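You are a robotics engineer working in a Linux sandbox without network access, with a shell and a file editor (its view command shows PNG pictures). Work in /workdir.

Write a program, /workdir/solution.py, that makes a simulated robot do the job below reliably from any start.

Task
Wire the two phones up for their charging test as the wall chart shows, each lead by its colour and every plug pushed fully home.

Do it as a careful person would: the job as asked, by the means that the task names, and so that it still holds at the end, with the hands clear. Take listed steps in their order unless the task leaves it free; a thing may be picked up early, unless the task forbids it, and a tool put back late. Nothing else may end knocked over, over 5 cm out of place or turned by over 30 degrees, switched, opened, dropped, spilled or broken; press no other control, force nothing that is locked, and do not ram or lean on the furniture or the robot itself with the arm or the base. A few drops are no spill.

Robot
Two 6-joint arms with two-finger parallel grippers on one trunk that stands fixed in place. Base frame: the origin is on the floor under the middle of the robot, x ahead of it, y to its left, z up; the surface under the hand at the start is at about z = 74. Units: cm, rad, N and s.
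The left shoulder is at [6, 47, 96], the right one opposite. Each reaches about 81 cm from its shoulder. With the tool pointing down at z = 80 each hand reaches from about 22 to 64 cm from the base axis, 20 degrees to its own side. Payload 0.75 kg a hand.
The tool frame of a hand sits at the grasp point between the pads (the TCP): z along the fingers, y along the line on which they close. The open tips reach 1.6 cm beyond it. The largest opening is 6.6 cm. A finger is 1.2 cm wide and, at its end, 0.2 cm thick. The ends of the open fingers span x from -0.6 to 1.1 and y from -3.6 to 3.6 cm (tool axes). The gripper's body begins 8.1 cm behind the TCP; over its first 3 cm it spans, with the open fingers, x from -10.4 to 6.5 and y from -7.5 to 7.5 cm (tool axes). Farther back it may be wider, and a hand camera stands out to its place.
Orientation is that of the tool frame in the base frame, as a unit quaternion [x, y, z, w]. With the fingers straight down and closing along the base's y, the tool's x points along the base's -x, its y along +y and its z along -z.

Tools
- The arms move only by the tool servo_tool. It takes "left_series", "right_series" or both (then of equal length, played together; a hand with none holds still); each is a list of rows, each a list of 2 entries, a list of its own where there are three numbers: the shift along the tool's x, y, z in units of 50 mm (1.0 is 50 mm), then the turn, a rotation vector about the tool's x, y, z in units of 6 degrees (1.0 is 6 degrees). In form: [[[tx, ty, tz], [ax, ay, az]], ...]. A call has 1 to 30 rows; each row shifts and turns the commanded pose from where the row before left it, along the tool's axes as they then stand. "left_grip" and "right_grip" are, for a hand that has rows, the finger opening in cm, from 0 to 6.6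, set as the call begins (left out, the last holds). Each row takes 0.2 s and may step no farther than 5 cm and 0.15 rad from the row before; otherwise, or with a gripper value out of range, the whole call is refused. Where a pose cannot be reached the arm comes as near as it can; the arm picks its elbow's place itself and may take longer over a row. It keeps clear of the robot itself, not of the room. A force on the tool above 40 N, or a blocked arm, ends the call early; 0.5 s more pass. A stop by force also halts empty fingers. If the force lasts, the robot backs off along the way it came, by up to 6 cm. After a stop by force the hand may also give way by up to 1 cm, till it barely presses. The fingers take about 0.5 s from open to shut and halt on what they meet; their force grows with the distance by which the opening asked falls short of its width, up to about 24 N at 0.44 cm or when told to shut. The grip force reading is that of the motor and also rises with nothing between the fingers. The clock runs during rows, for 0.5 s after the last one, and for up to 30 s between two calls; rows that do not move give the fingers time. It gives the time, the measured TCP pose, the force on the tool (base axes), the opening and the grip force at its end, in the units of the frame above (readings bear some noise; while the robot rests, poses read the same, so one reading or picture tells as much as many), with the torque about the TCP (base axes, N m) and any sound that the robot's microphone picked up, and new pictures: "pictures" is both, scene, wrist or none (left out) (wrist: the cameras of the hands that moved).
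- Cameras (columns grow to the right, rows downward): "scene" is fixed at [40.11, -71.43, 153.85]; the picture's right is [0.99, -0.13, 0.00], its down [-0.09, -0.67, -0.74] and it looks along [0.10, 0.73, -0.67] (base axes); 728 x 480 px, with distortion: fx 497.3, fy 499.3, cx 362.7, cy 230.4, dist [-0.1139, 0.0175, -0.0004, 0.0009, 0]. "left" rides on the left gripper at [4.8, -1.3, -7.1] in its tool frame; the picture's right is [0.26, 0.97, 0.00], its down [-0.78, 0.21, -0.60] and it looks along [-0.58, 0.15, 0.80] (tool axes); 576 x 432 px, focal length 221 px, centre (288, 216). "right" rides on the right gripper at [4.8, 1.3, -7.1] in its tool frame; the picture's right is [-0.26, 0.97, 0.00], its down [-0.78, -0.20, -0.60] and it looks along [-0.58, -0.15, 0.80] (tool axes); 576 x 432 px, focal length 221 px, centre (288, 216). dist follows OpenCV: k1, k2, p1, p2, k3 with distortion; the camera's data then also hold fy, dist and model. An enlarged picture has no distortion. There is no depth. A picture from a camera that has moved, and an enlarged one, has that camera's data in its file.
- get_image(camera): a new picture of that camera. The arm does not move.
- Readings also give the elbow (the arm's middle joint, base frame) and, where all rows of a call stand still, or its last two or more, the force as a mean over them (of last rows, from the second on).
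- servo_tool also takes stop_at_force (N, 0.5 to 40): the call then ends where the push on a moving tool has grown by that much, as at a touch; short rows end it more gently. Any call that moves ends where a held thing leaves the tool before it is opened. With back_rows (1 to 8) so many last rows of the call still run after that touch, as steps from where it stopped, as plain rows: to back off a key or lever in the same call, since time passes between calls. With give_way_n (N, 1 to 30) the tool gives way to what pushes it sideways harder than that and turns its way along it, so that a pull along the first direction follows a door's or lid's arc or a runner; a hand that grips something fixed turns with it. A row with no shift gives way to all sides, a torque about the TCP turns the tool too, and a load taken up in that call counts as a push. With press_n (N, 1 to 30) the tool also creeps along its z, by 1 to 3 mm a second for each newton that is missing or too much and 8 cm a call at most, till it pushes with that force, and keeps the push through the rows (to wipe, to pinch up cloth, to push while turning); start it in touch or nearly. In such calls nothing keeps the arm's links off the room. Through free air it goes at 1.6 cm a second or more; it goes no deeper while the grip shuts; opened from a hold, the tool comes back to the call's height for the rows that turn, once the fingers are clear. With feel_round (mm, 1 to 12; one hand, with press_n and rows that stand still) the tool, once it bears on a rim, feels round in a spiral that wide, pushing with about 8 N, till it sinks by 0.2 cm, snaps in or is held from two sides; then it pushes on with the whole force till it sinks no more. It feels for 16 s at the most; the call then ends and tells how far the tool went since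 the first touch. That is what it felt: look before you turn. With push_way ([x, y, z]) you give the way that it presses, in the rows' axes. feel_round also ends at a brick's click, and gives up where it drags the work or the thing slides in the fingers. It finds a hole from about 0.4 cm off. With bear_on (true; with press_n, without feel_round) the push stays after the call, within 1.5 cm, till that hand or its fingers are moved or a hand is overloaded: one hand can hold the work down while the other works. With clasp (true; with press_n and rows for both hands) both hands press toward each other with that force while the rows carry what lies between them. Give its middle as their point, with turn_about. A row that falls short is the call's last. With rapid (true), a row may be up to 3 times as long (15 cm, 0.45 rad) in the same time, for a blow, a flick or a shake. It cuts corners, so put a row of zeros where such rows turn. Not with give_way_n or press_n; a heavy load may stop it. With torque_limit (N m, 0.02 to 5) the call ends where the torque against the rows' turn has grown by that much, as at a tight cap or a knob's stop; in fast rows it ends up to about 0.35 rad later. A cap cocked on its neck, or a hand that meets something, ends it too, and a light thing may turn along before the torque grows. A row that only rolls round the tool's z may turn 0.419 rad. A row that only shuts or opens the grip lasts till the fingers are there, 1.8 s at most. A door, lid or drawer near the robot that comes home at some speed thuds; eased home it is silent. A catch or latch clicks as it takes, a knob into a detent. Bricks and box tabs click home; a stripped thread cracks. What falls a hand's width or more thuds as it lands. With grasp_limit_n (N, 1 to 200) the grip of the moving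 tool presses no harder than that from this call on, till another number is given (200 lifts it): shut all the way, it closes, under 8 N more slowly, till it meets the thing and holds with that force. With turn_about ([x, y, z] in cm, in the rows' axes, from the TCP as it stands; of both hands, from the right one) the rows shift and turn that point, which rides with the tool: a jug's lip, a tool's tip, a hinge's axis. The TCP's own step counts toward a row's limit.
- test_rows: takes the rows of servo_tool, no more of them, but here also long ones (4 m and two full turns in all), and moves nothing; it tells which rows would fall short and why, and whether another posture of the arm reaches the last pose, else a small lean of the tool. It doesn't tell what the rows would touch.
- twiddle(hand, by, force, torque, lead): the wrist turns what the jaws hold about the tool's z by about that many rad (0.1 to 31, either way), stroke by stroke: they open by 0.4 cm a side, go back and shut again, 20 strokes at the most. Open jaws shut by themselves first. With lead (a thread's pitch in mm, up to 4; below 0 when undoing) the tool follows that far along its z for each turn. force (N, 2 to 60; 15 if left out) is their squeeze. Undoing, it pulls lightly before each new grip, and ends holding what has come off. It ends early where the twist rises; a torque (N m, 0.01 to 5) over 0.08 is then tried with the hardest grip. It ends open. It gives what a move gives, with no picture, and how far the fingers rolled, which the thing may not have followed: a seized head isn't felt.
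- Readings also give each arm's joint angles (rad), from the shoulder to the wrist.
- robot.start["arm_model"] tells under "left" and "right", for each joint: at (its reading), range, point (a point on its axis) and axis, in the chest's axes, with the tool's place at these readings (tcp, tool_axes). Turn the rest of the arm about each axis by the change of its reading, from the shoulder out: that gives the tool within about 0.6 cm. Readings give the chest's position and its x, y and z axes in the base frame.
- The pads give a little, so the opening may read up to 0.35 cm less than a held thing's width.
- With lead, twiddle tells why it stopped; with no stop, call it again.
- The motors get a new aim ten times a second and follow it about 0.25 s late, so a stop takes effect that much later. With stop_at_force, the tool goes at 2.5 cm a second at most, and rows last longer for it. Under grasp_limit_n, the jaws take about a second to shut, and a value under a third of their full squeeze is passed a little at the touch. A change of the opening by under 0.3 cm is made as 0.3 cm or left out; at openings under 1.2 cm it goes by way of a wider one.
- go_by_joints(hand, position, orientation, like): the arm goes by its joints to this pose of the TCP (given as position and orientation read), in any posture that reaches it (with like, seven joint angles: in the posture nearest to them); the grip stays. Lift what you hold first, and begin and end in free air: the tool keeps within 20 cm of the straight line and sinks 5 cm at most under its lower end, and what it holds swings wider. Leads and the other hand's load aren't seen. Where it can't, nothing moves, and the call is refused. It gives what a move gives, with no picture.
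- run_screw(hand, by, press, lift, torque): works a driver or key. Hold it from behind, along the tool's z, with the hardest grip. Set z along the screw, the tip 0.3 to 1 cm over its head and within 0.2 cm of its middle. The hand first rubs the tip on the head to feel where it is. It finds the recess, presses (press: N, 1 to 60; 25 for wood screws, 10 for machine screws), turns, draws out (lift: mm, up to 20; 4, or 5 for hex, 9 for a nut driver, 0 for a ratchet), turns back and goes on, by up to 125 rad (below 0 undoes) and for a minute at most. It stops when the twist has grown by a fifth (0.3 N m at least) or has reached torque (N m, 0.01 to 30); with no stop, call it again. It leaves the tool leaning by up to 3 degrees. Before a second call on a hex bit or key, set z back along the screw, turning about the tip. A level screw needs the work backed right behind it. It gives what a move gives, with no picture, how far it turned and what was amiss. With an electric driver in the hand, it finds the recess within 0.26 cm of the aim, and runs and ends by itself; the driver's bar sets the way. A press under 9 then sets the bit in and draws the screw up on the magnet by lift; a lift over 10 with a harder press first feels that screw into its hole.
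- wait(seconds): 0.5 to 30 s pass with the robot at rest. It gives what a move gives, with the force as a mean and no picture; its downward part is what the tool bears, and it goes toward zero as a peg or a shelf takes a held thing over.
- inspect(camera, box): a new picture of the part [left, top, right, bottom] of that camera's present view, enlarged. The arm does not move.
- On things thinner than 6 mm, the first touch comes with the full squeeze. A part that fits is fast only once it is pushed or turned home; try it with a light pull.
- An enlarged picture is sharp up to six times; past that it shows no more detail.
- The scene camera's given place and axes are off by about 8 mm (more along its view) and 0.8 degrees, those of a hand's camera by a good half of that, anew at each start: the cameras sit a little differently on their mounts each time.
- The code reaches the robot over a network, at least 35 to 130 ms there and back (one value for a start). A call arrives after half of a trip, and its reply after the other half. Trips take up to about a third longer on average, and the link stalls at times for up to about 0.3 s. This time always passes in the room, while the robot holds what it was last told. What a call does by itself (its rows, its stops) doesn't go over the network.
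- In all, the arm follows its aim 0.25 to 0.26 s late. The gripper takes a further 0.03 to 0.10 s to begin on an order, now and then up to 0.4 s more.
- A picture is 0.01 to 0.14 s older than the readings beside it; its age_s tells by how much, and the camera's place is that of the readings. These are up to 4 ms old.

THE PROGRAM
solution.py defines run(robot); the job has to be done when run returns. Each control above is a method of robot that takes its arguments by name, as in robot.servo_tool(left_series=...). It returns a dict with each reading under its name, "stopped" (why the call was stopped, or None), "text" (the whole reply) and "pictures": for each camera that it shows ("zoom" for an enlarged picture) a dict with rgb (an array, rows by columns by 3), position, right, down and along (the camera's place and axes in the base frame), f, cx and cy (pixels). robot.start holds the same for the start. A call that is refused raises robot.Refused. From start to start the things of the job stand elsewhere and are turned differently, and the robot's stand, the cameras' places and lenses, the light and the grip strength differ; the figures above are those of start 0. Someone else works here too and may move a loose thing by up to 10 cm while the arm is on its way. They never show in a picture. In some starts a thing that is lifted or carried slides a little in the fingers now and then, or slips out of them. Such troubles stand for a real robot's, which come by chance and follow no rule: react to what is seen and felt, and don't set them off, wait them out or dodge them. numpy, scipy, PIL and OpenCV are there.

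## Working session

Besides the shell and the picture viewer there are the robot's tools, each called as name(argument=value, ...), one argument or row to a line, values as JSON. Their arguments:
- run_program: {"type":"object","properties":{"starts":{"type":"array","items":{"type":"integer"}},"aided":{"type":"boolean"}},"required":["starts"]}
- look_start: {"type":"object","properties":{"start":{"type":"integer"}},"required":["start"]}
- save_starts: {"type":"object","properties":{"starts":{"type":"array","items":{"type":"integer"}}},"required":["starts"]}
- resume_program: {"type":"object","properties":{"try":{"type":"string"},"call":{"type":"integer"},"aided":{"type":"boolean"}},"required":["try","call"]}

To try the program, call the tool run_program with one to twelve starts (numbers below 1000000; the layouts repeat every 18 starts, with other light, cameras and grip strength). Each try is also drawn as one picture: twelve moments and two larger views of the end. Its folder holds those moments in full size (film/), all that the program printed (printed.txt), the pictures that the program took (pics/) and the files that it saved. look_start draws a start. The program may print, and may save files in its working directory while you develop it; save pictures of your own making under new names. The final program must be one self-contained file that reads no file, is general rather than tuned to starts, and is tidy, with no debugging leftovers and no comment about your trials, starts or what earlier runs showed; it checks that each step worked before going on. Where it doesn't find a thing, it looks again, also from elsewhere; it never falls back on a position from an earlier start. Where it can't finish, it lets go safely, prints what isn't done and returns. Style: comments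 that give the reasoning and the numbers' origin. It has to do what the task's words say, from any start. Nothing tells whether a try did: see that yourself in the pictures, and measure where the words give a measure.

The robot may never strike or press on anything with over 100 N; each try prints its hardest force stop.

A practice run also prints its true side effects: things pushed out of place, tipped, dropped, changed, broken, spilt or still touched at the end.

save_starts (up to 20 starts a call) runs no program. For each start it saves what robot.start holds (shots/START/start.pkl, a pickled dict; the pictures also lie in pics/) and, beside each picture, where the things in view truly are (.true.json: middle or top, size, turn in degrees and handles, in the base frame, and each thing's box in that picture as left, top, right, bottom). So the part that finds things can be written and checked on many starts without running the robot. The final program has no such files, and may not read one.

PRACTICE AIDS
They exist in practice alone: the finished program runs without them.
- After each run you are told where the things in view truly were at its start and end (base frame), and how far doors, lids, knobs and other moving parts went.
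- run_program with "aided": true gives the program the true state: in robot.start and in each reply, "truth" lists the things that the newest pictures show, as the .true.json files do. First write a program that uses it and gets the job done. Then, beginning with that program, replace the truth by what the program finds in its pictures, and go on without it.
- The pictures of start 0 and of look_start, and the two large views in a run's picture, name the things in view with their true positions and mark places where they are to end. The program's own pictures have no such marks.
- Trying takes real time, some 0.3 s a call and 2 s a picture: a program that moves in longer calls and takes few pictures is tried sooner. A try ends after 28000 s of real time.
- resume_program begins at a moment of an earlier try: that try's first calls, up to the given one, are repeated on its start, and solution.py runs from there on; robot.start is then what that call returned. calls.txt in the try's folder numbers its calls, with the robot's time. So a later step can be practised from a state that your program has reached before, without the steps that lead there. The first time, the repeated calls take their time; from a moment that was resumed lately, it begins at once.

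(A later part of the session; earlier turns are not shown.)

```bash
cd /workdir && cat tools/ed.py && cat tools/final.sh && cat tools/build.sh && wc -l src/* && cat src/50_hand.py
```

```text
def sub(path,old,new,count=1):
    s=open(path).read(); assert s.count(old)>=1,(path,old[:60]); assert count!=1 or s.count(old)==1,(path,old[:60],s.count(old))
    open(path,'w').write(s.replace(old,new))
def between(path,a,b,new):
    s=open(path).read(); i=s.index(a); j=s.index(b,i); open(path,'w').write(s[:i]+new+s[j:])
B,G,V,S,F,A,H,O,J=['/workdir/src/'+n for n in('38_bench.py','10_geom.py','20_view.py','30_shapes.py','35_finding.py','40_arm.py','50_hand.py','55_overview.py','60_job.py')]
#!/bin/bash
cd /workdir; python3 - ${1:-solution.py} <<'PY'
import glob, re, sys
parts = ["".join(l for l in open(p) if not l.rstrip().endswith("#dev")).strip("\n") for p in sorted(glob.glob("src/[0-9]*.py"))]
open(sys.argv[1], "w").write(re.sub(r"\n{4,}", "\n\n\n", "\n\n\n".join(parts)) + "\n")
PY
python3 -m py_compile ${1:-solution.py}; python3 tools/lint.py ${1:-solution.py}
#!/bin/bash
cd /workdir; cat src/[0-9]*.py tools/dev.py "$@" > solution.py
python3 -m py_compile solution.py
   115 src/10_geom.py
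   251 src/20_view.py
   192 src/30_shapes.py
   172 src/35_finding.py
   184 src/38_bench.py
   304 src/40_arm.py
   583 src/50_hand.py
   218 src/55_overview.py
   338 src/60_job.py
  2357 total


# ---------------------------------------------------------------------------
# A hand at work.
# ---------------------------------------------------------------------------

DOWN = np.array([0.0, 0.0, -1.0])
PAD_GIVE = 0.1  # by so much the opening reads less than a held plug's width
CARRY_HEIGHT = 7.0  # of a plug's axis: over the plugs that are in, yet no long fall if it slips
WIGGLE = (3, -3, 3, -3)  # degrees of roll during a push, which take off some of the friction
LOOKOUT_HEIGHT = 11.0  # from here the camera sees the row of sockets under the shut fingers

# The hand as balls (x, y, z, radius) in tool axes: the fingers' backs and
# knuckles, the rail that they slide on, the two cameras and the wrist.
HAND_BALLS = np.array(
    [(-0.19 - 0.36 * back, y * (1 + 0.25 * back), 1.6 - back, 0.0) for back in range(7) for y in (-0.8, 0.8)]
    + [(x, y, -6.0, 1.9) for x in (-1, 1) for y in (-1.8, 1.8)] + [(0, y, -9.8, 2.2) for y in (-5.4, -2, 2, 5.4)]
    + [(4.8, 0, -8.5, 1.9), (-8.2, 0, -10, 2.6), (-4.5, 0, -11, 2.3), (0, 0, -13, 3.5), (0, 0, -19, 3.5)])
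BULKY = HAND_BALLS[:, 3] > 0
# Points on and between the backs of the fingers, when they are open for a plug.
OPEN_FINGERS = np.array([(-0.19 - 0.36 * back, y * (1.7 + 0.33 * back), 1.6 - back)
                         for back in range(7) for y in np.linspace(-1, 1, 7)])


def hands_apart(tools, other):
    """The gaps (cm) between a hand at each of these poses and the other one."""
    middles = carry_all(tools, HAND_BALLS[:, :3])
    return np.min([np.linalg.norm(middles - middle, axis=-1) - HAND_BALLS[:, 3] - radius
                   for middle, radius in zip(carry(other, HAND_BALLS[:, :3]), HAND_BALLS[:, 3])], axis=(0, -1))


class Hand(Arm):
    """An arm at work on the bench.

    Its readings stay some millimetres off, differently in each posture. So the
    last steps are steered by close views that hold both the plug and its goal.
    """

    def __init__(self, robot, side, devices):
        super().__init__(robot, side)
        self.find_mount(robot.start["pictures"][side])
        self.devices = devices
        self.sign = 1 if side == "left" else -1
        self.parking = shift(28, 38 * self.sign, 104) @ hand_axes(90)
        self.ready = self.chain.posture(shift(35, 15 * self.sign, 98) @ hand_axes(90), BENT)
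        self.parked = False
        self.held = None  # the plug's pose in the tool's frame
        self.drag = np.zeros(6)  # the load that the joints' friction alone shows
        self.pressing = np.zeros(6)  # the force and torque last asked for
        self.way_back = []

    # -- Getting about --------------------------------------------------------

    def go(self, *targets, **options):
        if not self.travel(*targets, **options):
            raise Setback(f"a move ended early ({self.stop})")

    def rise(self):
        """Back away from the devices and up, from wherever the hand is, to where the arm can move freely."""
        x, _, z = self.tool[:3, 3]
        if z < 92:
            back = shift(x=-min(3.0, max(0.0, x - 40))) @ self.tool
            # On the table the fingers would rake up cords.
            clear = shift(z=1.0 if z < TABLE + 3 else 0.0)
            self.move(clear @ self.tool, shift(z=1.5) @ clear @ back, shift(x=-1, z=94 - z) @ back, step=2.5)
        if self.angles[2] < STRAIGHT_ELBOW + 0.1 and self.tool[2, 3] > 92:
            self.fold(self.parking)

    def park(self):
        """Go out of the other arm's way. High up, the hand can point down only on its own side of the middle."""
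        for _ in range(3):
            if not self.parked:
                self.rise()
                clear = shift(30, self.sign * max(12, self.sign * self.tool[1, 3]), 102) @ hand_axes(90)
                self.parked = self.travel(clear, self.parking, grip=FULL_OPEN)
        if not self.parked:
            raise Setback(f"the {self.side} arm cannot get out of the way")

    def clearance(self, tools, balls=HAND_BALLS):
        """The least gap (cm) between the hand at this pose, or at each of many, and a device."""
        middles = carry_all(np.asarray(tools), balls[:, :3])
        gaps = []
        for device in self.devices:
            for box in DEVICE_BOXES[device.name]:
                outside = np.maximum(carry(inverse(device.pose), middles) @ box[:, :3].T + box[:, 3], 0)
                gaps.append(np.linalg.norm(outside, axis=-1) - balls[:, 3])
        return np.min(gaps, axis=(0, -1))

    def ease_of(self, *targets):
        """How well the arm can take these poses: 1 at best, 0 or less if it cannot."""
        worst, angles = 1.0, self.ready
        for target in targets:
            if worst > 0:
                angles = self.chain.posture(target, angles)
                worst = min(worst, self.chain.ease(angles))
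        return worst

    # -- Looking --------------------------------------------------------------

    def look_from(self, x, y, z, axes):
        """Bring the camera to this place, or as near as the arm can, and give its whole view."""
        self.rise()
        for nearer in (0, 5, 10, 15, 20):
            target = pose((x - nearer / 2, y + nearer * self.sign, z) - carry(axes, self.mount[:3, 3]), axes[:3, :3])
            if self.ease_of(target) > 0.1:
                # Hanging straight down, the hand takes a second to settle in its wrist's play, unseen by the readings.
                self.travel(target, rest=7, grip=FULL_OPEN)
                break
        return self.look()

    def look_down(self, x, y):
        """A view from high above (x, y). The camera is mounted 15 degrees askew, which the hand's roll takes out."""
        return self.look_from(x, y, 111, hand_axes(93) @ turn("z", 15 * self.sign))

    def survey(self, devices):
        """Find these devices, looking at their fronts from the likeliest place first and then from elsewhere."""
        for y in (10, 24, -4, 36, -16):
            missing = [device for device in devices if not device.sure]
            if missing:
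                view = self.look_from(29, y * self.sign, 101, hand_axes(58 if y < 15 else 68))
                for device in missing:
                    device.spot(view)

    def sight(self, device, pitch, yaw, roll):
        """Measure a device with the hand turned by these angles to its front, 26 cm off, where nothing is in the way.

        Gives the joints' readings and the device's pose in the tool's frame, or None.
        """
        device.level()
        facing = device.pose @ shift(z=4) @ turn("z", yaw * self.sign)
        eye = carry(facing @ turn("y", pitch - 10), (-26, 0, 0))
        axes = pose(axes=facing[:3, :3]) @ hand_axes(pitch) @ turn("z", roll * self.sign)
        if device.spot(self.look_from(*eye, axes)):
            view = self.look_at(carry(device.pose, DEVICE_OUTLINES[device.name].points), 1.0)
            if device.renew(view, 0.8):
                return self.told, self.angles, inverse(view.tool) @ device.pose
        return None

    def see_plug(self, end, guess, close=False):
        """Look for a plug that lies about `guess`, from over it or with the fingers `close` round it.

        Gives its pose for gripping, or None if it shows too poorly.
        """
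        reach, least = (0.6, 0.7) if close else (2.0, 0.5)
        view = self.look_at(carry(guess, end.shape.box), reach + 0.4)
        # It lies flat on the table, unless a cord lifts one end, or its own cord twists it up on one edge.
        middle = (-end.shape.length / 2, 0, 0)
        guess = levelled(guess)
        guesses = turned(guess, 8, 1, "z", middle) + turned(guess, 10, 2, "y", middle)[1:]
        rolled = [[other] for other in turned(guess, 22, 2, "x")[1:]]

        def search(groups):
            starts = end.coloured_starts(view, groups, reach)
            return best_fit(view, end.outline, starts, spread(0.3, (2, 3, 4)), 0.15, True)
        fit = search([guesses] if end.shape.round else [guesses] + rolled)
        if end.shape.round and fit.share < 0.75:
            # Beside a shadow, a square plug that lies flat has much the outline of a rolled one.
            other = search(rolled)
            fit = other if other.share > fit.share + 0.15 else fit
        keep(fit); note(self, "plug", six(fit.pose), "off", (fit.pose - guess)[:3, 3], fit.share, fit.count)  #dev
        if close and fit.in_view > 30 and fit.share < 0.3:
            raise Setback("the plug has been pushed aside")
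        if fit.share < least or fit.count < 20 or fit.share < 0.9 and end.right_way_round(view, fit) is not fit:
            note(self, "no plug")  #dev
            return None
        # Its shadow makes a black plug seem lower and more tilted than the table lets it be.
        centre = carry(fit.pose, middle)
        lift = centre[2] - TABLE - end.shape.height / 2
        centre -= min(lift, 0) * (view.eye - centre) / (view.eye - centre)[2]
        yaw, pitch, _ = Rotation.from_matrix(fit.pose[:3, :3]).as_euler("ZYX", degrees=True)
        most = np.degrees(max(lift, 0) / (end.shape.length / 2))
        tilt = turn("y", np.clip(pitch, -most, most)) @ turn("x", end.roll_for(fit.pose))
        return upright(*centre, yaw) @ tilt @ shift(x=-middle[0])

    def check_opening(self, end):
        if abs(self.opening + PAD_GIVE - end.shape.width) > 0.2:
            note(self, "opening", self.opening)  #dev
            raise Setback("the plug is not in the fingers")

    def fit_held(self, view, outline_of, starts, reach):
        """Between flat pads the plug can only slide along them and pivot."""
        trust = spread((reach, reach / 5, reach), (4 * reach, 12 * reach, 4 * reach))
        fit = best_fit(view, outline_of, starts, trust, 0.12, any_colour=True)
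        keep(fit)  #dev
        change = inverse(self.held) @ inverse(view.tool) @ fit.pose  #dev
        if np.abs(twist(change) * [1, 1, 1, 3, 3, 3]).max() > 0.12 or fit.share < 0.75: note(self, "held change", six(change), fit.share, fit.count, self.opening)  #dev
        if fit.share > 0.5 and fit.count >= 12:
            self.held = inverse(view.tool) @ fit.pose
        return fit.share > 0.5

    def find_held(self, end):
        """Measure afresh how the plug sits in the fingers, where all of its outline shows. Gives the view."""
        self.check_opening(end)
        view = self.look_at(carry(self.tool @ self.held, end.shape.box), 0.6)
        guesses = turned(view.tool @ self.held, 4, 6, "y", (-end.shape.length / 2, 0, 0))
        if not self.fit_held(view, end.outline, end.starts(view, guesses, 0.5), 0.4):
            raise Setback("the plug cannot be made out in the fingers")
        return view

    def tip(self, end):
        """The pose of the held plug's tip in the socket's frame."""
        return inverse(end.socket()) @ self.tool @ self.held @ shift(x=end.shape.tip)

    def see_socket(self, end, reach, follow=True):
        """Measure the device anew, `follow` small shifts of the held plug, and give the tip's pose."""
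        self.check_opening(end)
        view = self.look_at(np.vstack([carry(self.tool @ self.held, end.shape.box), end.front()]))
        if follow and not self.fit_held(view, end.outline_at_socket, [view.tool @ self.held], 0.15):
            raise Miss("the plug has shifted in the fingers")
        end.device.renew(view, reach, (end.shape, view.tool @ self.held))
        note(self, "tip", six(self.tip(end)), end.device.fit)  #dev
        return self.tip(end)

    def see_seated(self, end, nearer):
        """Look at a plug that was put in. Gives its pose in the socket's frame, or None if it is gone."""
        self.rise()
        lookout = shift(x=nearer) @ self.lookout(end, inverse(end.grip(end.pitch)))
        self.go(shift(z=3) @ lookout, lookout, rest=2, grip=FULL_OPEN)
        end.device.renew(self.look_at(end.front(), 1.5), 2.0)
        view = self.look_at(carry(end.socket(), end.shape.box), 2.5)
        end.device.renew(view, 0.2)
        # Its tip keeps the plug at the socket. It may stand out, and a pin lets it roll, a short tip sag or lean.
        if end.shape.round:
            play, tilts = (10, 1.5, 1.5), turned(np.eye(4), 22, 2, "x")
        else:
            play, tilts = (3, 6, 6), turned(np.eye(4), 12, 1) + turned(turn("y", -12), 12, 1)
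        guesses = (end.socket() @ tilt @ shift(x=-out) for out in (0, 0.2, end.shape.tip / 2) for tilt in tilts)
        fit = best_fit(view, end.outline_at_socket, guesses, spread((0.4, 0.06, 0.06), play), 0.25, any_colour=True)
        keep(fit); note(self, "SEATED", end, six(inverse(end.socket()) @ fit.pose), fit.share, fit.count, end.device.fit)  #dev
        return inverse(end.socket()) @ fit.pose if fit.share > 0.55 else None

    # -- Taking a plug --------------------------------------------------------

    @staticmethod
    def hover(taking):
        """Back along the fingers from a grip: the camera sees little that is straight below the hand."""
        return shift(z=2.5) @ taking @ shift(z=-6.5)

    def taking_merit(self, taking):
        """How good this pose is for taking a plug from the table: 1 at best, 0 or less if impossible."""
        merit, hover = min(1.0, self.clearance(taking) / 2.0), self.hover(taking)
        # A finger that comes down on a plug that is in, or on the first of its cord, levers it loose.
        fingers = carry(taking, OPEN_FINGERS)
        for end in (end for device in self.devices for end in device.ends if end.home):
            root = carry(end.socket(), spots(-np.arange(0.5, 6.1, 0.5), 0, 0))
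            merit = min(merit, nearest(fingers[fingers[:, 2] < TABLE + 5], root).min(initial=9) - 0.7)
        return min(merit, self.ease_of(shift(z=8) @ hover, hover, taking)) if merit > 0 else 0.0

    def putting_merit(self, end, pitch):
        """The same for putting the plug in with a grip at this pitch. It sits best in the fingers at 56 degrees."""
< truncated lines 278-330 >
...ef grasp(self, end, plug, pitch, high=False):
        """Take hold of a loose plug. Gives the pose where it was.

        With a `high` grip the fingers' ends pass over a cord that lies beside it.
        """
        def see(last):
            # A black plug shows poorly between the fingers. The last sight of it then stands.
            seen = self.see_plug(end, last, close=True)
            return last if seen is None else seen
        grip = shift(z=1.2 * CORD_WIDTH * high) @ end.grip(pitch)
        end.fumbles += 1
        plug = self.come_over(end, plug, grip)
        if plug is None:
            raise Setback("the plug is not where it was")
        plug = self.close_on(end, plug, grip, end.shape.gauge, DOWN, see, 0.1 if high else 0.3)
        end.fumbles = 0
        return plug

    def draw_back(self, end, plug, grip):
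        """With this grip on its cord, draw a plug that the fingers cannot take backward, and off the devices."""
        seen = self.come_over(end, plug, grip)
        plug = plug if seen is None else levelled(seen)
        self.close_on(end, plug, grip, CORD_GAUGE, DOWN, lambda last: last)
        self.relax()
        lifted = shift(z=1.2) @ self.aim
        self.move(lifted, pose(-6 * unit(plug[:3, 0] + (0.4, 0, 0))) @ lifted, step=1.0, rest=2)
        self.let_go(end)

    def grasp_at_socket(self, end, depth):
        """Take hold of a plug whose shoulder is at this depth. Set by the socket, the fingers square the plug."""
        def see(_):
            end.device.renew(self.look_at(end.front()), 1.0)
            return end.socket() @ shift(x=depth)
        grip = end.grip(end.pitch)
        self.play([], grip=end.shape.width + 2.4, rest=2)
        # From behind, which keeps the fingers off the supply's knobs.
        way = (end.socket() @ grip)[:3, 2]
        plug = self.close_on(end, end.socket() @ shift(x=depth), grip, end.shape.gauge, way, see)
        self.relax()
        # Here it is the hand that gives way as the fingers shut.
        self.held = inverse(self.tool) @ plug

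    def check_grip(self, end, plug):
        """Lay the plug back at `plug` if it has lifted another cord. Carried on, that would wind round a finger."""
        view = self.find_held(end)
        end.snagged = overlaid(view, end.shape, view.tool @ self.held, 12)
        if end.snagged:
            self.lower(plug)
            self.let_go(end)
            raise Setback("another cord lies across the plug")

    def lift(self, back=0.0):
        """Take the gripped plug off the table, first drawing it `back` cm out from under what may lie on it."""
        self.relax()
        out = pose(-back * (self.tool @ self.held)[:3, 0]) @ self.aim
        self.move(shift(z=0.8) @ self.aim, shift(z=1.0) @ out, shift(z=3.2) @ out, step=1.0, rest=2)

    def carry_to(self, goal):
        """Carry the lifted plug to this pose of the tool, far enough back to pass the devices."""
        lift = max(0.0, TABLE + CARRY_HEIGHT - (self.tool @ self.held)[2, 3])
        balls = np.vstack([HAND_BALLS, np.r_[carry(self.held, (1.0, 0, 0)), 1.0]])
        for back in (0, 3, 6, 9):
            lifted = shift(-min(back, 3), 0, lift) @ self.tool
            between = shift(x=-back) @ displaced(lifted, difference(lifted, goal) / 2)
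            way = [lifted, between, goal] if back else [lifted, goal]
            gaps = self.clearance(route(lifted, way, 2.0), balls)
            if gaps.min() > min(3.0, gaps[-1] - 0.3):
                break
        # Tipped down, the wrist stays bent where the arm would otherwise not get through.
        way = [max((tool @ turn("y", degrees) for degrees in (0, 10, 20)),
                   key=lambda tipped: min(0.3, self.ease_of(tipped))) for tool in way[:-1]]
        self.go(*way, goal, step=2.0, rest=2)

    def let_go(self, end):
        """Open the fingers and take them up and back. Going back, the hand drifts sideways by a centimetre."""
        back = -(self.tool @ self.held)[:3, 0]
        self.play([], grip=end.shape.width + 2.4, rest=3)
        self.held = None
        self.move(pose(0.6 * back) @ shift(z=1.8) @ self.aim, pose(3.5 * back) @ shift(z=5) @ self.aim, rest=2)

    def lower(self, plug):
        lying = shift(z=0.2) @ plug @ inverse(self.held)
        self.move(displaced(self.aim, difference(self.tool, lying)), step=1.0, rest=2)

    def put_down(self, end, plug):
        """Lay the held plug on the table at this pose. The fingers are opened whatever happens."""
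        try:
            if self.opening > 0.3:
                self.carry_to(shift(z=CARRY_HEIGHT - 1) @ plug @ inverse(self.held))
                self.lower(plug)
        finally:
            self.let_go(end)

    # -- Putting it in --------------------------------------------------------

    def lookout(self, end, held):
        return end.socket() @ shift(-end.shape.tip - 5.5, 0, LOOKOUT_HEIGHT - end.place[2, 3]) @ inverse(held)

    def tool_at(self, end, depth, offset=(0, 0)):
        """The tool's pose with the plug square to its socket, its tip `depth` cm inside and `offset` (y, z) aside."""
        return end.socket() @ shift(depth - end.shape.tip, *offset) @ inverse(self.held)

    def approach(self, end, depth, offset=(0, 0)):
        if self.clearance(self.tool_at(end, end.shape.tip)) < 0.15:
            raise Setback("the plug has slid too far in the fingers")
        aim = displaced(self.aim, difference(self.tool, self.tool_at(end, depth, offset)))
        if not self.arrive(aim, end.socket()[:3, 0], 2.0):
            raise Setback(f"the move to the socket ended early ({self.stop})")

    def bring(self, end):
        """Carry the plug that was just lifted to 4.5 cm before its socket."""
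        self.carry_to(self.lookout(end, self.held))
        self.see_socket(end, 2.0, follow=False)
        self.go(self.tool_at(end, -4.5), step=1.5)

    def slip(self, end):
        """The way (y, z of the socket) in which the tip slides over the front when it is driven against it.

        The arm is stiff along itself and soft across, so it gives way sideways.
        """
        rates = end.socket()[:3, :3].T @ self.chain.forward(self.angles)[1][:3]
        give = rates @ (rates / STIFFNESS).T
        return unit(-give[1:, 0] / give[0, 0])

    def sweep(self, end, across):
        """Let the tip slide over the hole, `across` cm beside its middle, so that it drops in.

        The hole leaves 0.5 mm all round, less than the arm can be placed to. A
        slide finds it from 1.2 mm beside its line and anywhere along it.
        Gives the tip's pose in the socket's frame.
        """
        along = self.slip(end)
        aside = np.array([-along[1], along[0]])
        offset = across * aside - 0.28 * along
        for _ in range(6):
            # Come in by stages: the depth is the least certain of what is seen.
            first = self.tip(end)[0, 3] < -1.5
            self.approach(end, -0.9 if first else -0.45, offset)
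            tip = self.see_socket(end, 0.6 if first else 0.4)
            miss = offset - tip[1:3, 3]
            if (abs(miss @ aside) < 0.1 and abs(miss @ along) < 0.16 and -0.7 < tip[0, 3] < -0.1
                    and np.abs(twist(tip)[3:]).max() < np.radians(2)):
                break
        self.drag, axes = self.load, end.socket()[:3, :3]
        steps = np.arange(0.13, 0.85 - tip[0, 3], 0.13)
        self.play([pose(axes @ (step, *(miss * min(1.0, step / 0.4)))) @ self.aim for step in steps], rest=3)
        tip = self.see_socket(end, 0.4)
        note(self, "SWEEP", across, along, tip[:3, 3], axes.T @ (self.load - self.drag)[:3])  #dev
        if np.hypot(*tip[1:3, 3]) > 0.35 or (tip[0, 3] < 0.35 and tip[1:3, 3] @ along > 0.2):
            raise Miss("the tip slid past the hole")
        return tip

    def bear(self, point, force, wiggle=()):
        """Press with `force` (N) at `point`, beyond the joints' drag. `wiggle`: degrees to roll the wrist by, in turn.

        The readings scatter by 1.5 N, so only part of what they show amiss is made good at a time.
        """
        wanted = self.wrench(point, force)
        aim = self.sprung(self.aim, wanted - self.pressing + 0.6 * (self.pressing + self.load - self.drag))
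        self.pressing = wanted
        return self.move(*(aim @ turn("z", degrees) for degrees in wiggle), aim, step=1.2, rest=3)

    def push_home(self, end, tip, enough=17):
        """Push straight, harder by steps, till the plug is heard to snap in, or is seen home under `enough` N.

        A plug snaps at 13 to 16 N, and the supply and the holder slide at about
        17. Leaning down adds to their grip on the mat.
        """
        self.pressing, self.sounds, start = self.drag - self.load, [], end.socket()
        # By 11.5 N a tip that is in the hole has gone on by a quarter of its length; one on the rim has not.
        least = min(tip[0, 3] + 0.14 * end.shape.tip, 0.6 * end.shape.tip)
        for force in (7, 10, 11.5, 13, 14, 15, 16, 17, 18.5, 20, 22):
            # In the hole's mouth the tip is steered to the middle.
            axes = end.socket()[:3, :3]
            sideways = -axes[:, 1:] @ unit(tip[1:3, 3]) if tip[0, 3] < 0.25 else DOWN
            point = carry(end.socket(), tip[:3, 3])
            went = self.bear(point, force * axes[:, 0] + 2.0 * sideways, WIGGLE)
            if any("snap" in sound for sound in self.sounds):
                note(self, "push", force, tip[:3, 3], end.socket()[:3, :3].T @ (self.load - self.drag)[:3], True)  #dev
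                # The catch takes 0.15 cm before the shoulder meets the front.
                self.bear(point, 13 * axes[:, 0] + 2.0 * DOWN, WIGGLE)
                return
            tip = self.see_socket(end, 0.5)
            slid = (inverse(start) @ end.socket())[0, 3]
            note(self, "push", force, tip[:3, 3], end.socket()[:3, :3].T @ (self.load - self.drag)[:3], "slid", slid)  #dev
            # Short of its catch, a plug stands out by 0.2 cm.
            if force >= enough and tip[0, 3] > end.shape.tip - 0.07:
                return
            if slid > 1.0:
                raise Setback("the device slides away before the plug is home")
            if not went or (force > 11 and tip[0, 3] < least) or (force > 8 and tip[0, 3] < 0.12):
                break
        raise Miss("the plug does not go in")

    def draw_out(self, end):
        """Back off from the socket, to where the plug hangs free."""
        self.relax()
        out = min(self.tip(end)[0, 3], -3.0)
        self.move(displaced(self.aim, difference(self.tool, self.tool_at(end, out))), step=0.7, rest=2)

    def put_in(self, end):
        for across in (0, 0.1, -0.1, 0.19, -0.19):
            # From here the plug's shoulder shows against the plain front, below the socket.
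            self.approach(end, -2.5)
            self.find_held(end)
            self.see_socket(end, 0.6, follow=False)
            try:
                return self.push_home(end, self.sweep(end, across))
            except Miss:
                note(self, "MISS", "")  #dev
                self.draw_out(end)
        raise Setback("the plug does not go in")

    def put_back_in(self, end):
        """Push a loosened plug home, or else put it in anew. One that was not out past its catch makes no sound."""
        try:
            self.drag = np.zeros(6)
            self.find_held(end)
            self.push_home(end, self.see_socket(end, 0.6, follow=False), 14)
        except Miss:
            note(self, "MISS", "")  #dev
            self.draw_out(end)
            self.put_in(end)

    # -- Holding the meter down -----------------------------------------------

    def holds(self, meter):
        """Tool poses within reach that set the fingers' ends on the meter's top, and their y on the meter."""
        depth, half, height = DEVICE_SIZES["meter"]
        places = spots(np.linspace(2.5, depth - 2, 5), np.linspace(2 - half, half - 2, 9), height)
        points, shoulder = carry(meter.pose, places), self.chain.points[1]
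        outward = np.degrees(np.arctan2(*(points.mean(0) - shoulder)[1::-1]))
        tools = []
        for inward, pitch, roll in spots((-15, 0, 15, 30, 45, 60), (20, 30, 42, 55), (-60, -30, 0, 30, 60)):
            axes = turn("z", outward - self.sign * inward) @ hand_axes(pitch) @ turn("z", roll)
            tools += [pose(point, axes[:3, :3]) for point in points - carry(axes, FINGER_NEAR)]
        tools, sides = np.array(tools), np.resize(places[:, 1], len(tools))
        # The wrist is 20 cm behind the TCP; at 60.6 cm from the shoulder the elbow is straight.
        near = np.linalg.norm(tools[:, :3, 3] - 20 * tools[:, :3, 2] - shoulder, axis=1) < 59
        return tools[near], sides[near]

    def best_hold(self, end, other, holds):
        """Where to press on the meter while the other hand is at `other`: (merit up to 1, tool pose or None).

        The nearer to the plug's line, the less the meter can turn about the fingers.
        """
        tools, sides = holds
        if len(tools):
            gaps = np.minimum(hands_apart(tools, other), 1.5 + self.clearance(tools, HAND_BALLS[BULKY]))
            askew = np.abs(tools[:, 2, 1]) + np.abs(tools[:, 2, 2] + 0.67)
            merits = np.minimum(gaps, 5.0) / 5.0 * (1 - np.abs(sides - end.place[1, 3]) / 50 - askew / 5)
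            for index in np.argsort(-merits)[:60]:
                if gaps[index] > 2.0 and self.ease_of(*self.hold_way(tools[index])) > 0.15:
                    self.gap = gaps[index]  #dev
                    return merits[index], tools[index]
        return 0.0, None

    def hold_way(self, tool):
        """From its own side and from above, over the supply's top."""
        above = shift(z=4.0) @ tool
        return [shift(-3, 14 * self.sign, 10) @ above, shift(z=5) @ above @ shift(z=-3), above, tool]

    def hold_down(self, tool):
        """Set the shut fingers on the meter and press down with 20 N, which trebles its grip on the mat."""
        self.parked = False
        self.way_back = self.hold_way(tool)[-2::-1]
        self.go(*self.way_back[::-1], grip=0, rest=2)
        self.move(displaced(self.aim, difference(self.tool, shift(z=-0.4) @ tool)), step=0.7, rest=2)
        note(self, "hold touch", difference(tool, self.tool)[:3], self.load[:3], self.gap)  #dev
        self.drag, self.pressing = np.zeros(6), -self.load
        for force in (12, 20, 20):
            self.bear(carry(self.tool, FINGER_NEAR), force * DOWN)
        note(self, "hold", difference(tool, self.tool)[:3], self.load[:3])  #dev
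        # Farther off its place than this, it could be in the other hand's way.
        if self.load[2] < 12 or np.linalg.norm(difference(tool, self.tool)[:3]) > 1.8:
            raise Setback("the other hand cannot hold the meter down")

    def release(self):
        self.relax()
        self.move(shift(z=3) @ self.aim)
        self.parked = self.travel(*self.way_back, self.parking)
```

```bash
cd /workdir && cat src/60_job.py
```

```text
# ---------------------------------------------------------------------------
# The job.
# ---------------------------------------------------------------------------


def wall_chart(supply, meter, holder):
    """The leads' ends in pairs, each with its socket."""
    ends = [End("red", BANANA, meter, "PLUS"), End("red", BANANA, supply, "PLUS"),
            End("black", BANANA, supply, "MINUS"), End("black", BANANA, meter, "MINUS"),
            End("blue", WIDE, meter, "OUT B"), End("blue", SMALL, holder, "blue phone"),
            End("white", WIDE, meter, "OUT A"), End("white", SMALL, holder, "white phone")]
    for index, end in enumerate(ends):
        end.partner = ends[index ^ 1]
    # The two USB leads have to cross. In this order the white one stays on top, and they do not get linked.
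    for earlier, later in ((4, 6), (6, 5), (5, 7)):
        ends[later].after = ends[earlier]
    return ends


def fit_offsets(hands, devices, sightings):
    """Set the joints' offsets and the devices' poses so that the sightings agree. Gives how far each still misses.

    The joints read up to 6 degrees wrong, which puts the hand up to 4 cm off.
    But the devices stand still and level on the table, whichever hand sees
    them from wherever. A sighting is (hand, device, told pose, joint readings,
    device's pose in the tool's frame), and should be good to 0.2 cm and 0.7 degrees.
    """
    def misses(values):
        for hand, offsets in zip(hands, values[:12].reshape(2, 6)):
            hand.set_offsets(offsets)
        for device, (x, y, degrees) in zip(devices, values[12:].reshape(-1, 3)):
            device.pose = upright(x, y, TABLE, degrees)
        return np.array([twist(inverse(device.pose @ middle) @ told @ hand.chain.slant(angles) @ seen @ middle)
                         for hand, device, told, angles, seen in sightings]) / spread(0.2, 0.7)

    middle = shift(z=4)
    first = np.r_[np.zeros(12), np.ravel([(*device.pose[:2, 3], heading(device.pose)) for device in devices])]
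    best = least_squares(lambda values: np.r_[values[:12] / np.radians(3), misses(values).ravel()], first,
                         loss="soft_l1", x_scale="jac").x
    return np.abs(misses(best)).max(1)


# The hand's (pitch, yaw, roll) in degrees for sighting the meter and its own device, spread over those of the work.
METER_SIGHTS = ((48, -20, 0), (72, 0, 0), (58, 15, -25), (60, -25, 30))
OWN_SIGHTS = ((46, 0, 0), (64, -20, 20))
MOST_SETBACKS = 6


class Job:
    def __init__(self, robot):
        self.devices = supply, self.meter, holder = [Device(name) for name in ("supply", "meter", "holder")]
        self.ends = wall_chart(*self.devices)
        self.hands = left, right = [Hand(robot, side, self.devices) for side in ("left", "right")]
        left.twin, right.twin = right, left
        # Each hand watches over the leads between the meter and the device on its own side.
        self.own = {left: supply, right: holder}
        self.watcher = right  # the hand on whose side the work goes on
        self.calibrated = False
        self.end = None  # the end in hand

    def use(self, hand):
        """Only one arm moves about over the bench at a time."""
        hand.twin.park()
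        hand.parked = False
        return hand

    def waiting(self):
        return [end for end in self.ends if not end.home and end.setbacks < MOST_SETBACKS]

    # -- Finding --------------------------------------------------------------

    def calibrate(self):
        """Find the devices and the arms' offsets, and once more if the sightings do not agree."""
        for _ in range(2):
            sightings = []
            for hand in self.hands:
                self.use(hand).survey([self.meter, self.own[hand]])
                for device, sights in ((self.meter, METER_SIGHTS), (self.own[hand], OWN_SIGHTS)):
                    seen = [hand.sight(device, *angles) for angles in sights if device.sure]
                    sightings += [(hand, device, *sighting) for sighting in seen if sighting]
            self.survey()
            note_sightings(self, sightings)  #dev
            if all(sum(sighting[0] is hand for sighting in sightings) >= 3 for hand in self.hands):
                misses = fit_offsets(self.hands, self.devices, sightings)
                note(None, "CALIBRATED", misses, *(np.degrees(hand.chain.offsets) for hand in self.hands), *(six(d.pose) for d in self.devices))  #dev
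                self.calibrated = np.percentile(misses, 80) < 3.5
                if self.calibrated:
                    return
        raise Setback("the devices cannot be made out well enough")

    def survey(self):
        """Find the devices that are in doubt. What the nearer hand cannot find, the other looks for."""
        for anything in (False, True):
            for hand in (self.watcher, self.watcher.twin):
                missing = [device for device in self.devices
                           if not device.sure and (anything or device in (self.meter, self.own[hand]))]
                if missing:
                    self.use(hand).survey(missing)
        for device in self.devices:
            if device.pose is None:
                raise Setback(f"the {device.name} is not to be seen")
            device.level()
            device.sure = True

    # -- Choosing -------------------------------------------------------------

    def options(self, hand):
        """The ends on this hand's side that are due and whose plugs it sees: (hindrance, end, overview)."""
        waiting = self.waiting()
        ends = [end for end in waiting if end.wing == hand.sign and end.after not in waiting]
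        if not ends:
            return []
        overview = Overview(self.use(hand), self.ends, (self.meter.pose + self.own[hand].pose)[1, 3] / 2)
        seen = [end for end in ends if end in overview.plugs]
        note(hand, "OPTIONS", [(e.colour, e.device.name, int(overview.hindrance(e))) for e in seen])  #dev
        for end in ends if not seen else ():
            end.setbacks += 2
            end.trouble = "the plug is not to be seen"
            # It may have stayed in the socket's mouth at the last try. The check at the end will show that.
            end.home = end.hand is not None and end.setbacks < MOST_SETBACKS
        return [(overview.hindrance(end) + 0.6 * end.setbacks, end, overview) for end in seen]

    def ways(self, hand, end):
        """The ways in which this hand can put this end in, with the other one's help at the meter.

        Each is (merit, pitch, roll), the best first. Under 40 degrees of pitch
        the hand's camera would sweep the table.
        """
        ways, helper = [], hand.twin
        holds = helper.holds(self.meter) if end.device is self.meter else None
        for end.roll in (0, -15, 15, -30, 30) if end.shape.round else (0,):
            for pitch in range(40, 77, 6):
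                merit = hand.putting_merit(end, pitch)
                if merit > 0 and holds:
                    hold_merit, _ = helper.best_hold(end, end.socket() @ end.grip(pitch), holds)
                    merit = np.sqrt(merit) * (0.1 + hold_merit)
                if merit > 0:
                    # What did not work with one grip may with another.
                    ways.append((merit * 0.8 ** end.tried.count(pitch), pitch, end.roll))
        end.roll = 0
        return sorted(ways, reverse=True)

    def best_way(self, end, ways, plug):
        """Of both hands' ways, the best for a plug that lies at `plug`: (merit, hand, pitch, roll)."""
        best = (0.0, None, 0, 0)
        for hand in self.hands:
            takings = {}
            for merit, pitch, roll in ways[hand]:
                if merit > best[0]:
                    if pitch not in takings:
                        takings[pitch] = np.sqrt(max(0.0, hand.taking_merit(plug @ end.grip(pitch))))
                    if merit * takings[pitch] > best[0]:
                        best = (merit * takings[pitch], hand, pitch, roll)
        return best

    # -- Doing ----------------------------------------------------------------

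    def seat(self, hand, end, push):
        """Run `push` on the held plug, with the other hand on the meter if it goes there, and let go."""
        end.hand, helper, hold = hand, hand.twin, None
        if end.device is self.meter:
            _, hold = helper.best_hold(end, end.socket() @ inverse(hand.held), helper.holds(self.meter))
        try:
            if hold is not None:
                helper.hold_down(hold)
            push(end)
            end.home = True
        finally:
            hand.relax()
            if not end.home:
                hand.draw_out(end)
            if hold is not None:
                helper.release()
        hand.let_go(end)

    def plug_in(self, hand, end, overview):
        plug = overview.plugs[end]
        end.tried.append(end.pitch)
        try:
            plug = self.use(hand).grasp(end, plug, end.pitch)
            hand.lift()
            hand.check_grip(end, plug)
            hand.bring(end)
            self.seat(hand, end, hand.put_in)
        finally:
            if hand.held is not None:
                # A bare spot gives the next try a better start.
                hand.put_down(end, next((place for place in overview.spots_for(end, 0)
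                                         if hand.taking_merit(place @ end.grip(end.pitch)) > 0.1), plug))

    def lay_aside(self, end, overview, places, will_do=lambda place: True):
        """Move a plug to the first of these places that will do, with whichever hand can."""
        self.end, plug = end, overview.plugs[end]
        end.moves += 1
        # Upright fingers have their whole ends at one height, which a high grip needs.
        high = overview.crowded[end] or end.snagged
        pitches = (82, 72, 87, 64, 56, 48, 40) if high else (64, 56, 76, 85, 48, 40)
        by_cord = end.fumbles > 1 or high and end.setbacks < 3 and overview.under_bow(end)
        grips = [(hand, pitch) for hand in (overview.hand, overview.hand.twin) for pitch in pitches
                 if not by_cord and hand.taking_merit(plug @ end.grip(pitch)) > 0.05]
        for place in filter(will_do, places):
            for hand, pitch in grips:
                if hand.taking_merit(place @ end.grip(pitch)) > 0.1:
                    note(hand, "ASIDE", end, six(plug), six(place), pitch, high)  #dev
                    try:
                        self.use(hand).grasp(end, plug, pitch, high)
                        hand.lift(3.0 if high else 0.0)
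                    finally:
                        if hand.held is not None:
                            hand.put_down(end, place)
                    return
        if grips:
            raise Setback("there is no place to lay the plug aside")
        self.draw_aside(end, overview)

    def draw_aside(self, end, overview):
        """Move a plug by its cord, where the mat is bare on both sides of that and no bow is behind the fingers."""
        end.fumbles, plug = 0, levelled(overview.plugs[end])

        def room(behind):
            fingers = carry(plug, spots(-behind - np.array([1.8, 2.6]), (-1.3, 1.3), 0))
            return min(0.5, overview.plan.room(fingers).min(), -overview.enclosed(fingers).max())
        for behind, pitch in itertools.product(sorted((3, 5, 7), key=room, reverse=True), (56, 72)):
            grip = shift(x=-behind) @ end.grip(pitch)
            for hand in (overview.hand, overview.hand.twin):
                if hand.taking_merit(plug @ grip) > 0.05:
                    note(hand, "DRAW", end, six(plug), six(grip), [room(b) for b in (3, 5, 7)])  #dev
                    return self.use(hand).draw_back(end, plug, grip)
        raise Setback("the plug cannot be reached")

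    def connect(self, end, overview):
        """Put this end's plug in, or else clear the way for that."""
        self.end, covered, tangle = end, overview.covered_by(end), overview.tangle()
        if tangle:
            upper, past = tangle
            return self.lay_aside(upper, overview, overview.spots_for(upper, 0, past=past))
        if overview.hemmed_in(end):
            return self.lay_aside(end, overview, overview.spots_for(end, 0))
        if covered:
            return self.lay_aside(covered[0], overview, overview.spots_for(covered[0], 0, (end, end.partner)))
        ways = {hand: self.ways(hand, end) for hand in self.hands}
        ideal = max((way[0] for way in sum(ways.values(), [])), default=0)
        merit, hand, end.pitch, end.roll = self.best_way(end, ways, overview.plugs[end])
        note(overview.hand, "PLAN", end, merit, hand and hand.side, end.pitch, end.roll, ideal)  #dev
        # A way that is far worse than the ideal one is not worth the move that it saves.
        if merit > 0.4 * ideal / (1 + end.moves):
            return self.plug_in(hand, end, overview)
        if not ideal or end.moves > 4:
            raise Setback("the socket cannot be reached with the plug")
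        end.roll = 0

        def will_do(place):
            # Let go, the plug swings away from its partner by up to 40 degrees as the lead straightens.
            swung = place @ turn("z", 35 * overview.side(end))
            return all(self.best_way(end, ways, plug)[0] > 0.5 * ideal for plug in (place, swung))
        return self.lay_aside(end, overview, overview.spots_for(end, 1), will_do)

    def step(self):
        """Do the least hindered end, staying on one side of the bench while that goes well."""
        if not self.calibrated:
            self.calibrate()
        self.survey()
        options = []
        for hand in (self.watcher, self.watcher.twin):
            if not any(option[0] == 0 for option in options):
                options += self.options(hand)
        if options:
            least, end, overview = min(options, key=lambda option: option[0])
            # A plug creeps when its partner is moved, so of the two the one nearer to another cord goes first.
            pair = [other for hindrance, other, _ in options if hindrance == least and other.colour == end.colour]
            if len(pair) > 1: note(overview.hand, "PAIR", [(e.colour, e.device.name, round(float(overview.leeway(e)), 1)) for e in pair])  #dev
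            self.watcher = overview.hand
            self.connect(min(pair, key=overview.leeway), overview)

    def check(self, end):
        """Look whether this plug is still home and square, and push it home again if it is not. True if it was."""
        self.survey()
        self.end, hand = end, self.use(end.hand)
        depths = []
        for seen in (hand.see_seated(end, nearer) for nearer in (0, 3)):
            if seen is not None:
                # The depth is seen to 0.1 cm, and a cord's pull leans a USB plug that is home by some degrees.
                if seen[0, 3] > -0.15 and seen[0, 0] > np.cos(np.radians(9)):
                    return True
                depths.append(seen[0, 3])
        end.trouble = "it has come loose"
        end.setbacks += 1
        if depths:
            hand.grasp_at_socket(end, np.mean(depths))
        end.home = False
        try:
            if depths:
                self.seat(hand, end, hand.put_back_in)
        finally:
            if hand.held is not None:
                hand.put_down(end, end.device.pose @ shift(-8, end.place[1, 3], end.shape.height / 2))
        return False

    def attempt(self, action, *arguments):
        """Run one step. After a setback the devices are sought anew, as one of them may have been moved."""
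        self.end = None
        try:
            return action(*arguments)
        except (Setback, ValueError, cv2.error) as setback:
            # A picture that shows too little can leave a fit with nothing to solve, which counts the same.
            note(self.hands[0], "SETBACK", self.end, setback)  #dev
            for end in [self.end] if self.end else self.waiting():
                end.setbacks += 1
                end.trouble = str(setback)
            for device in self.devices:
                device.sure = False
            return False

    def do(self):
        for _ in range(4):
            while self.waiting():
                self.attempt(self.step)
            seated = sorted((end for end in self.ends if end.home),
                            key=lambda end: (end.hand.parked, end.socket()[1, 3]))
            doubtful = [end for end in seated if not self.attempt(self.check, end)]
            if not doubtful and all(end.home for end in self.ends):
                break
            # An end that was given up gets half as many tries again, now that the others are out of its way.
            for end in self.ends:
                end.setbacks = min(end.setbacks, MOST_SETBACKS // 2)
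        for hand in self.hands:
            self.attempt(hand.park)
        for end in self.ends:
            if not end.home or end in doubtful:
                print(f"Not done: {end}: {end.trouble}.")


def run(robot):
    robot = Log(robot)  #dev
    Job(robot).do()
    finish(robot)  #dev
```

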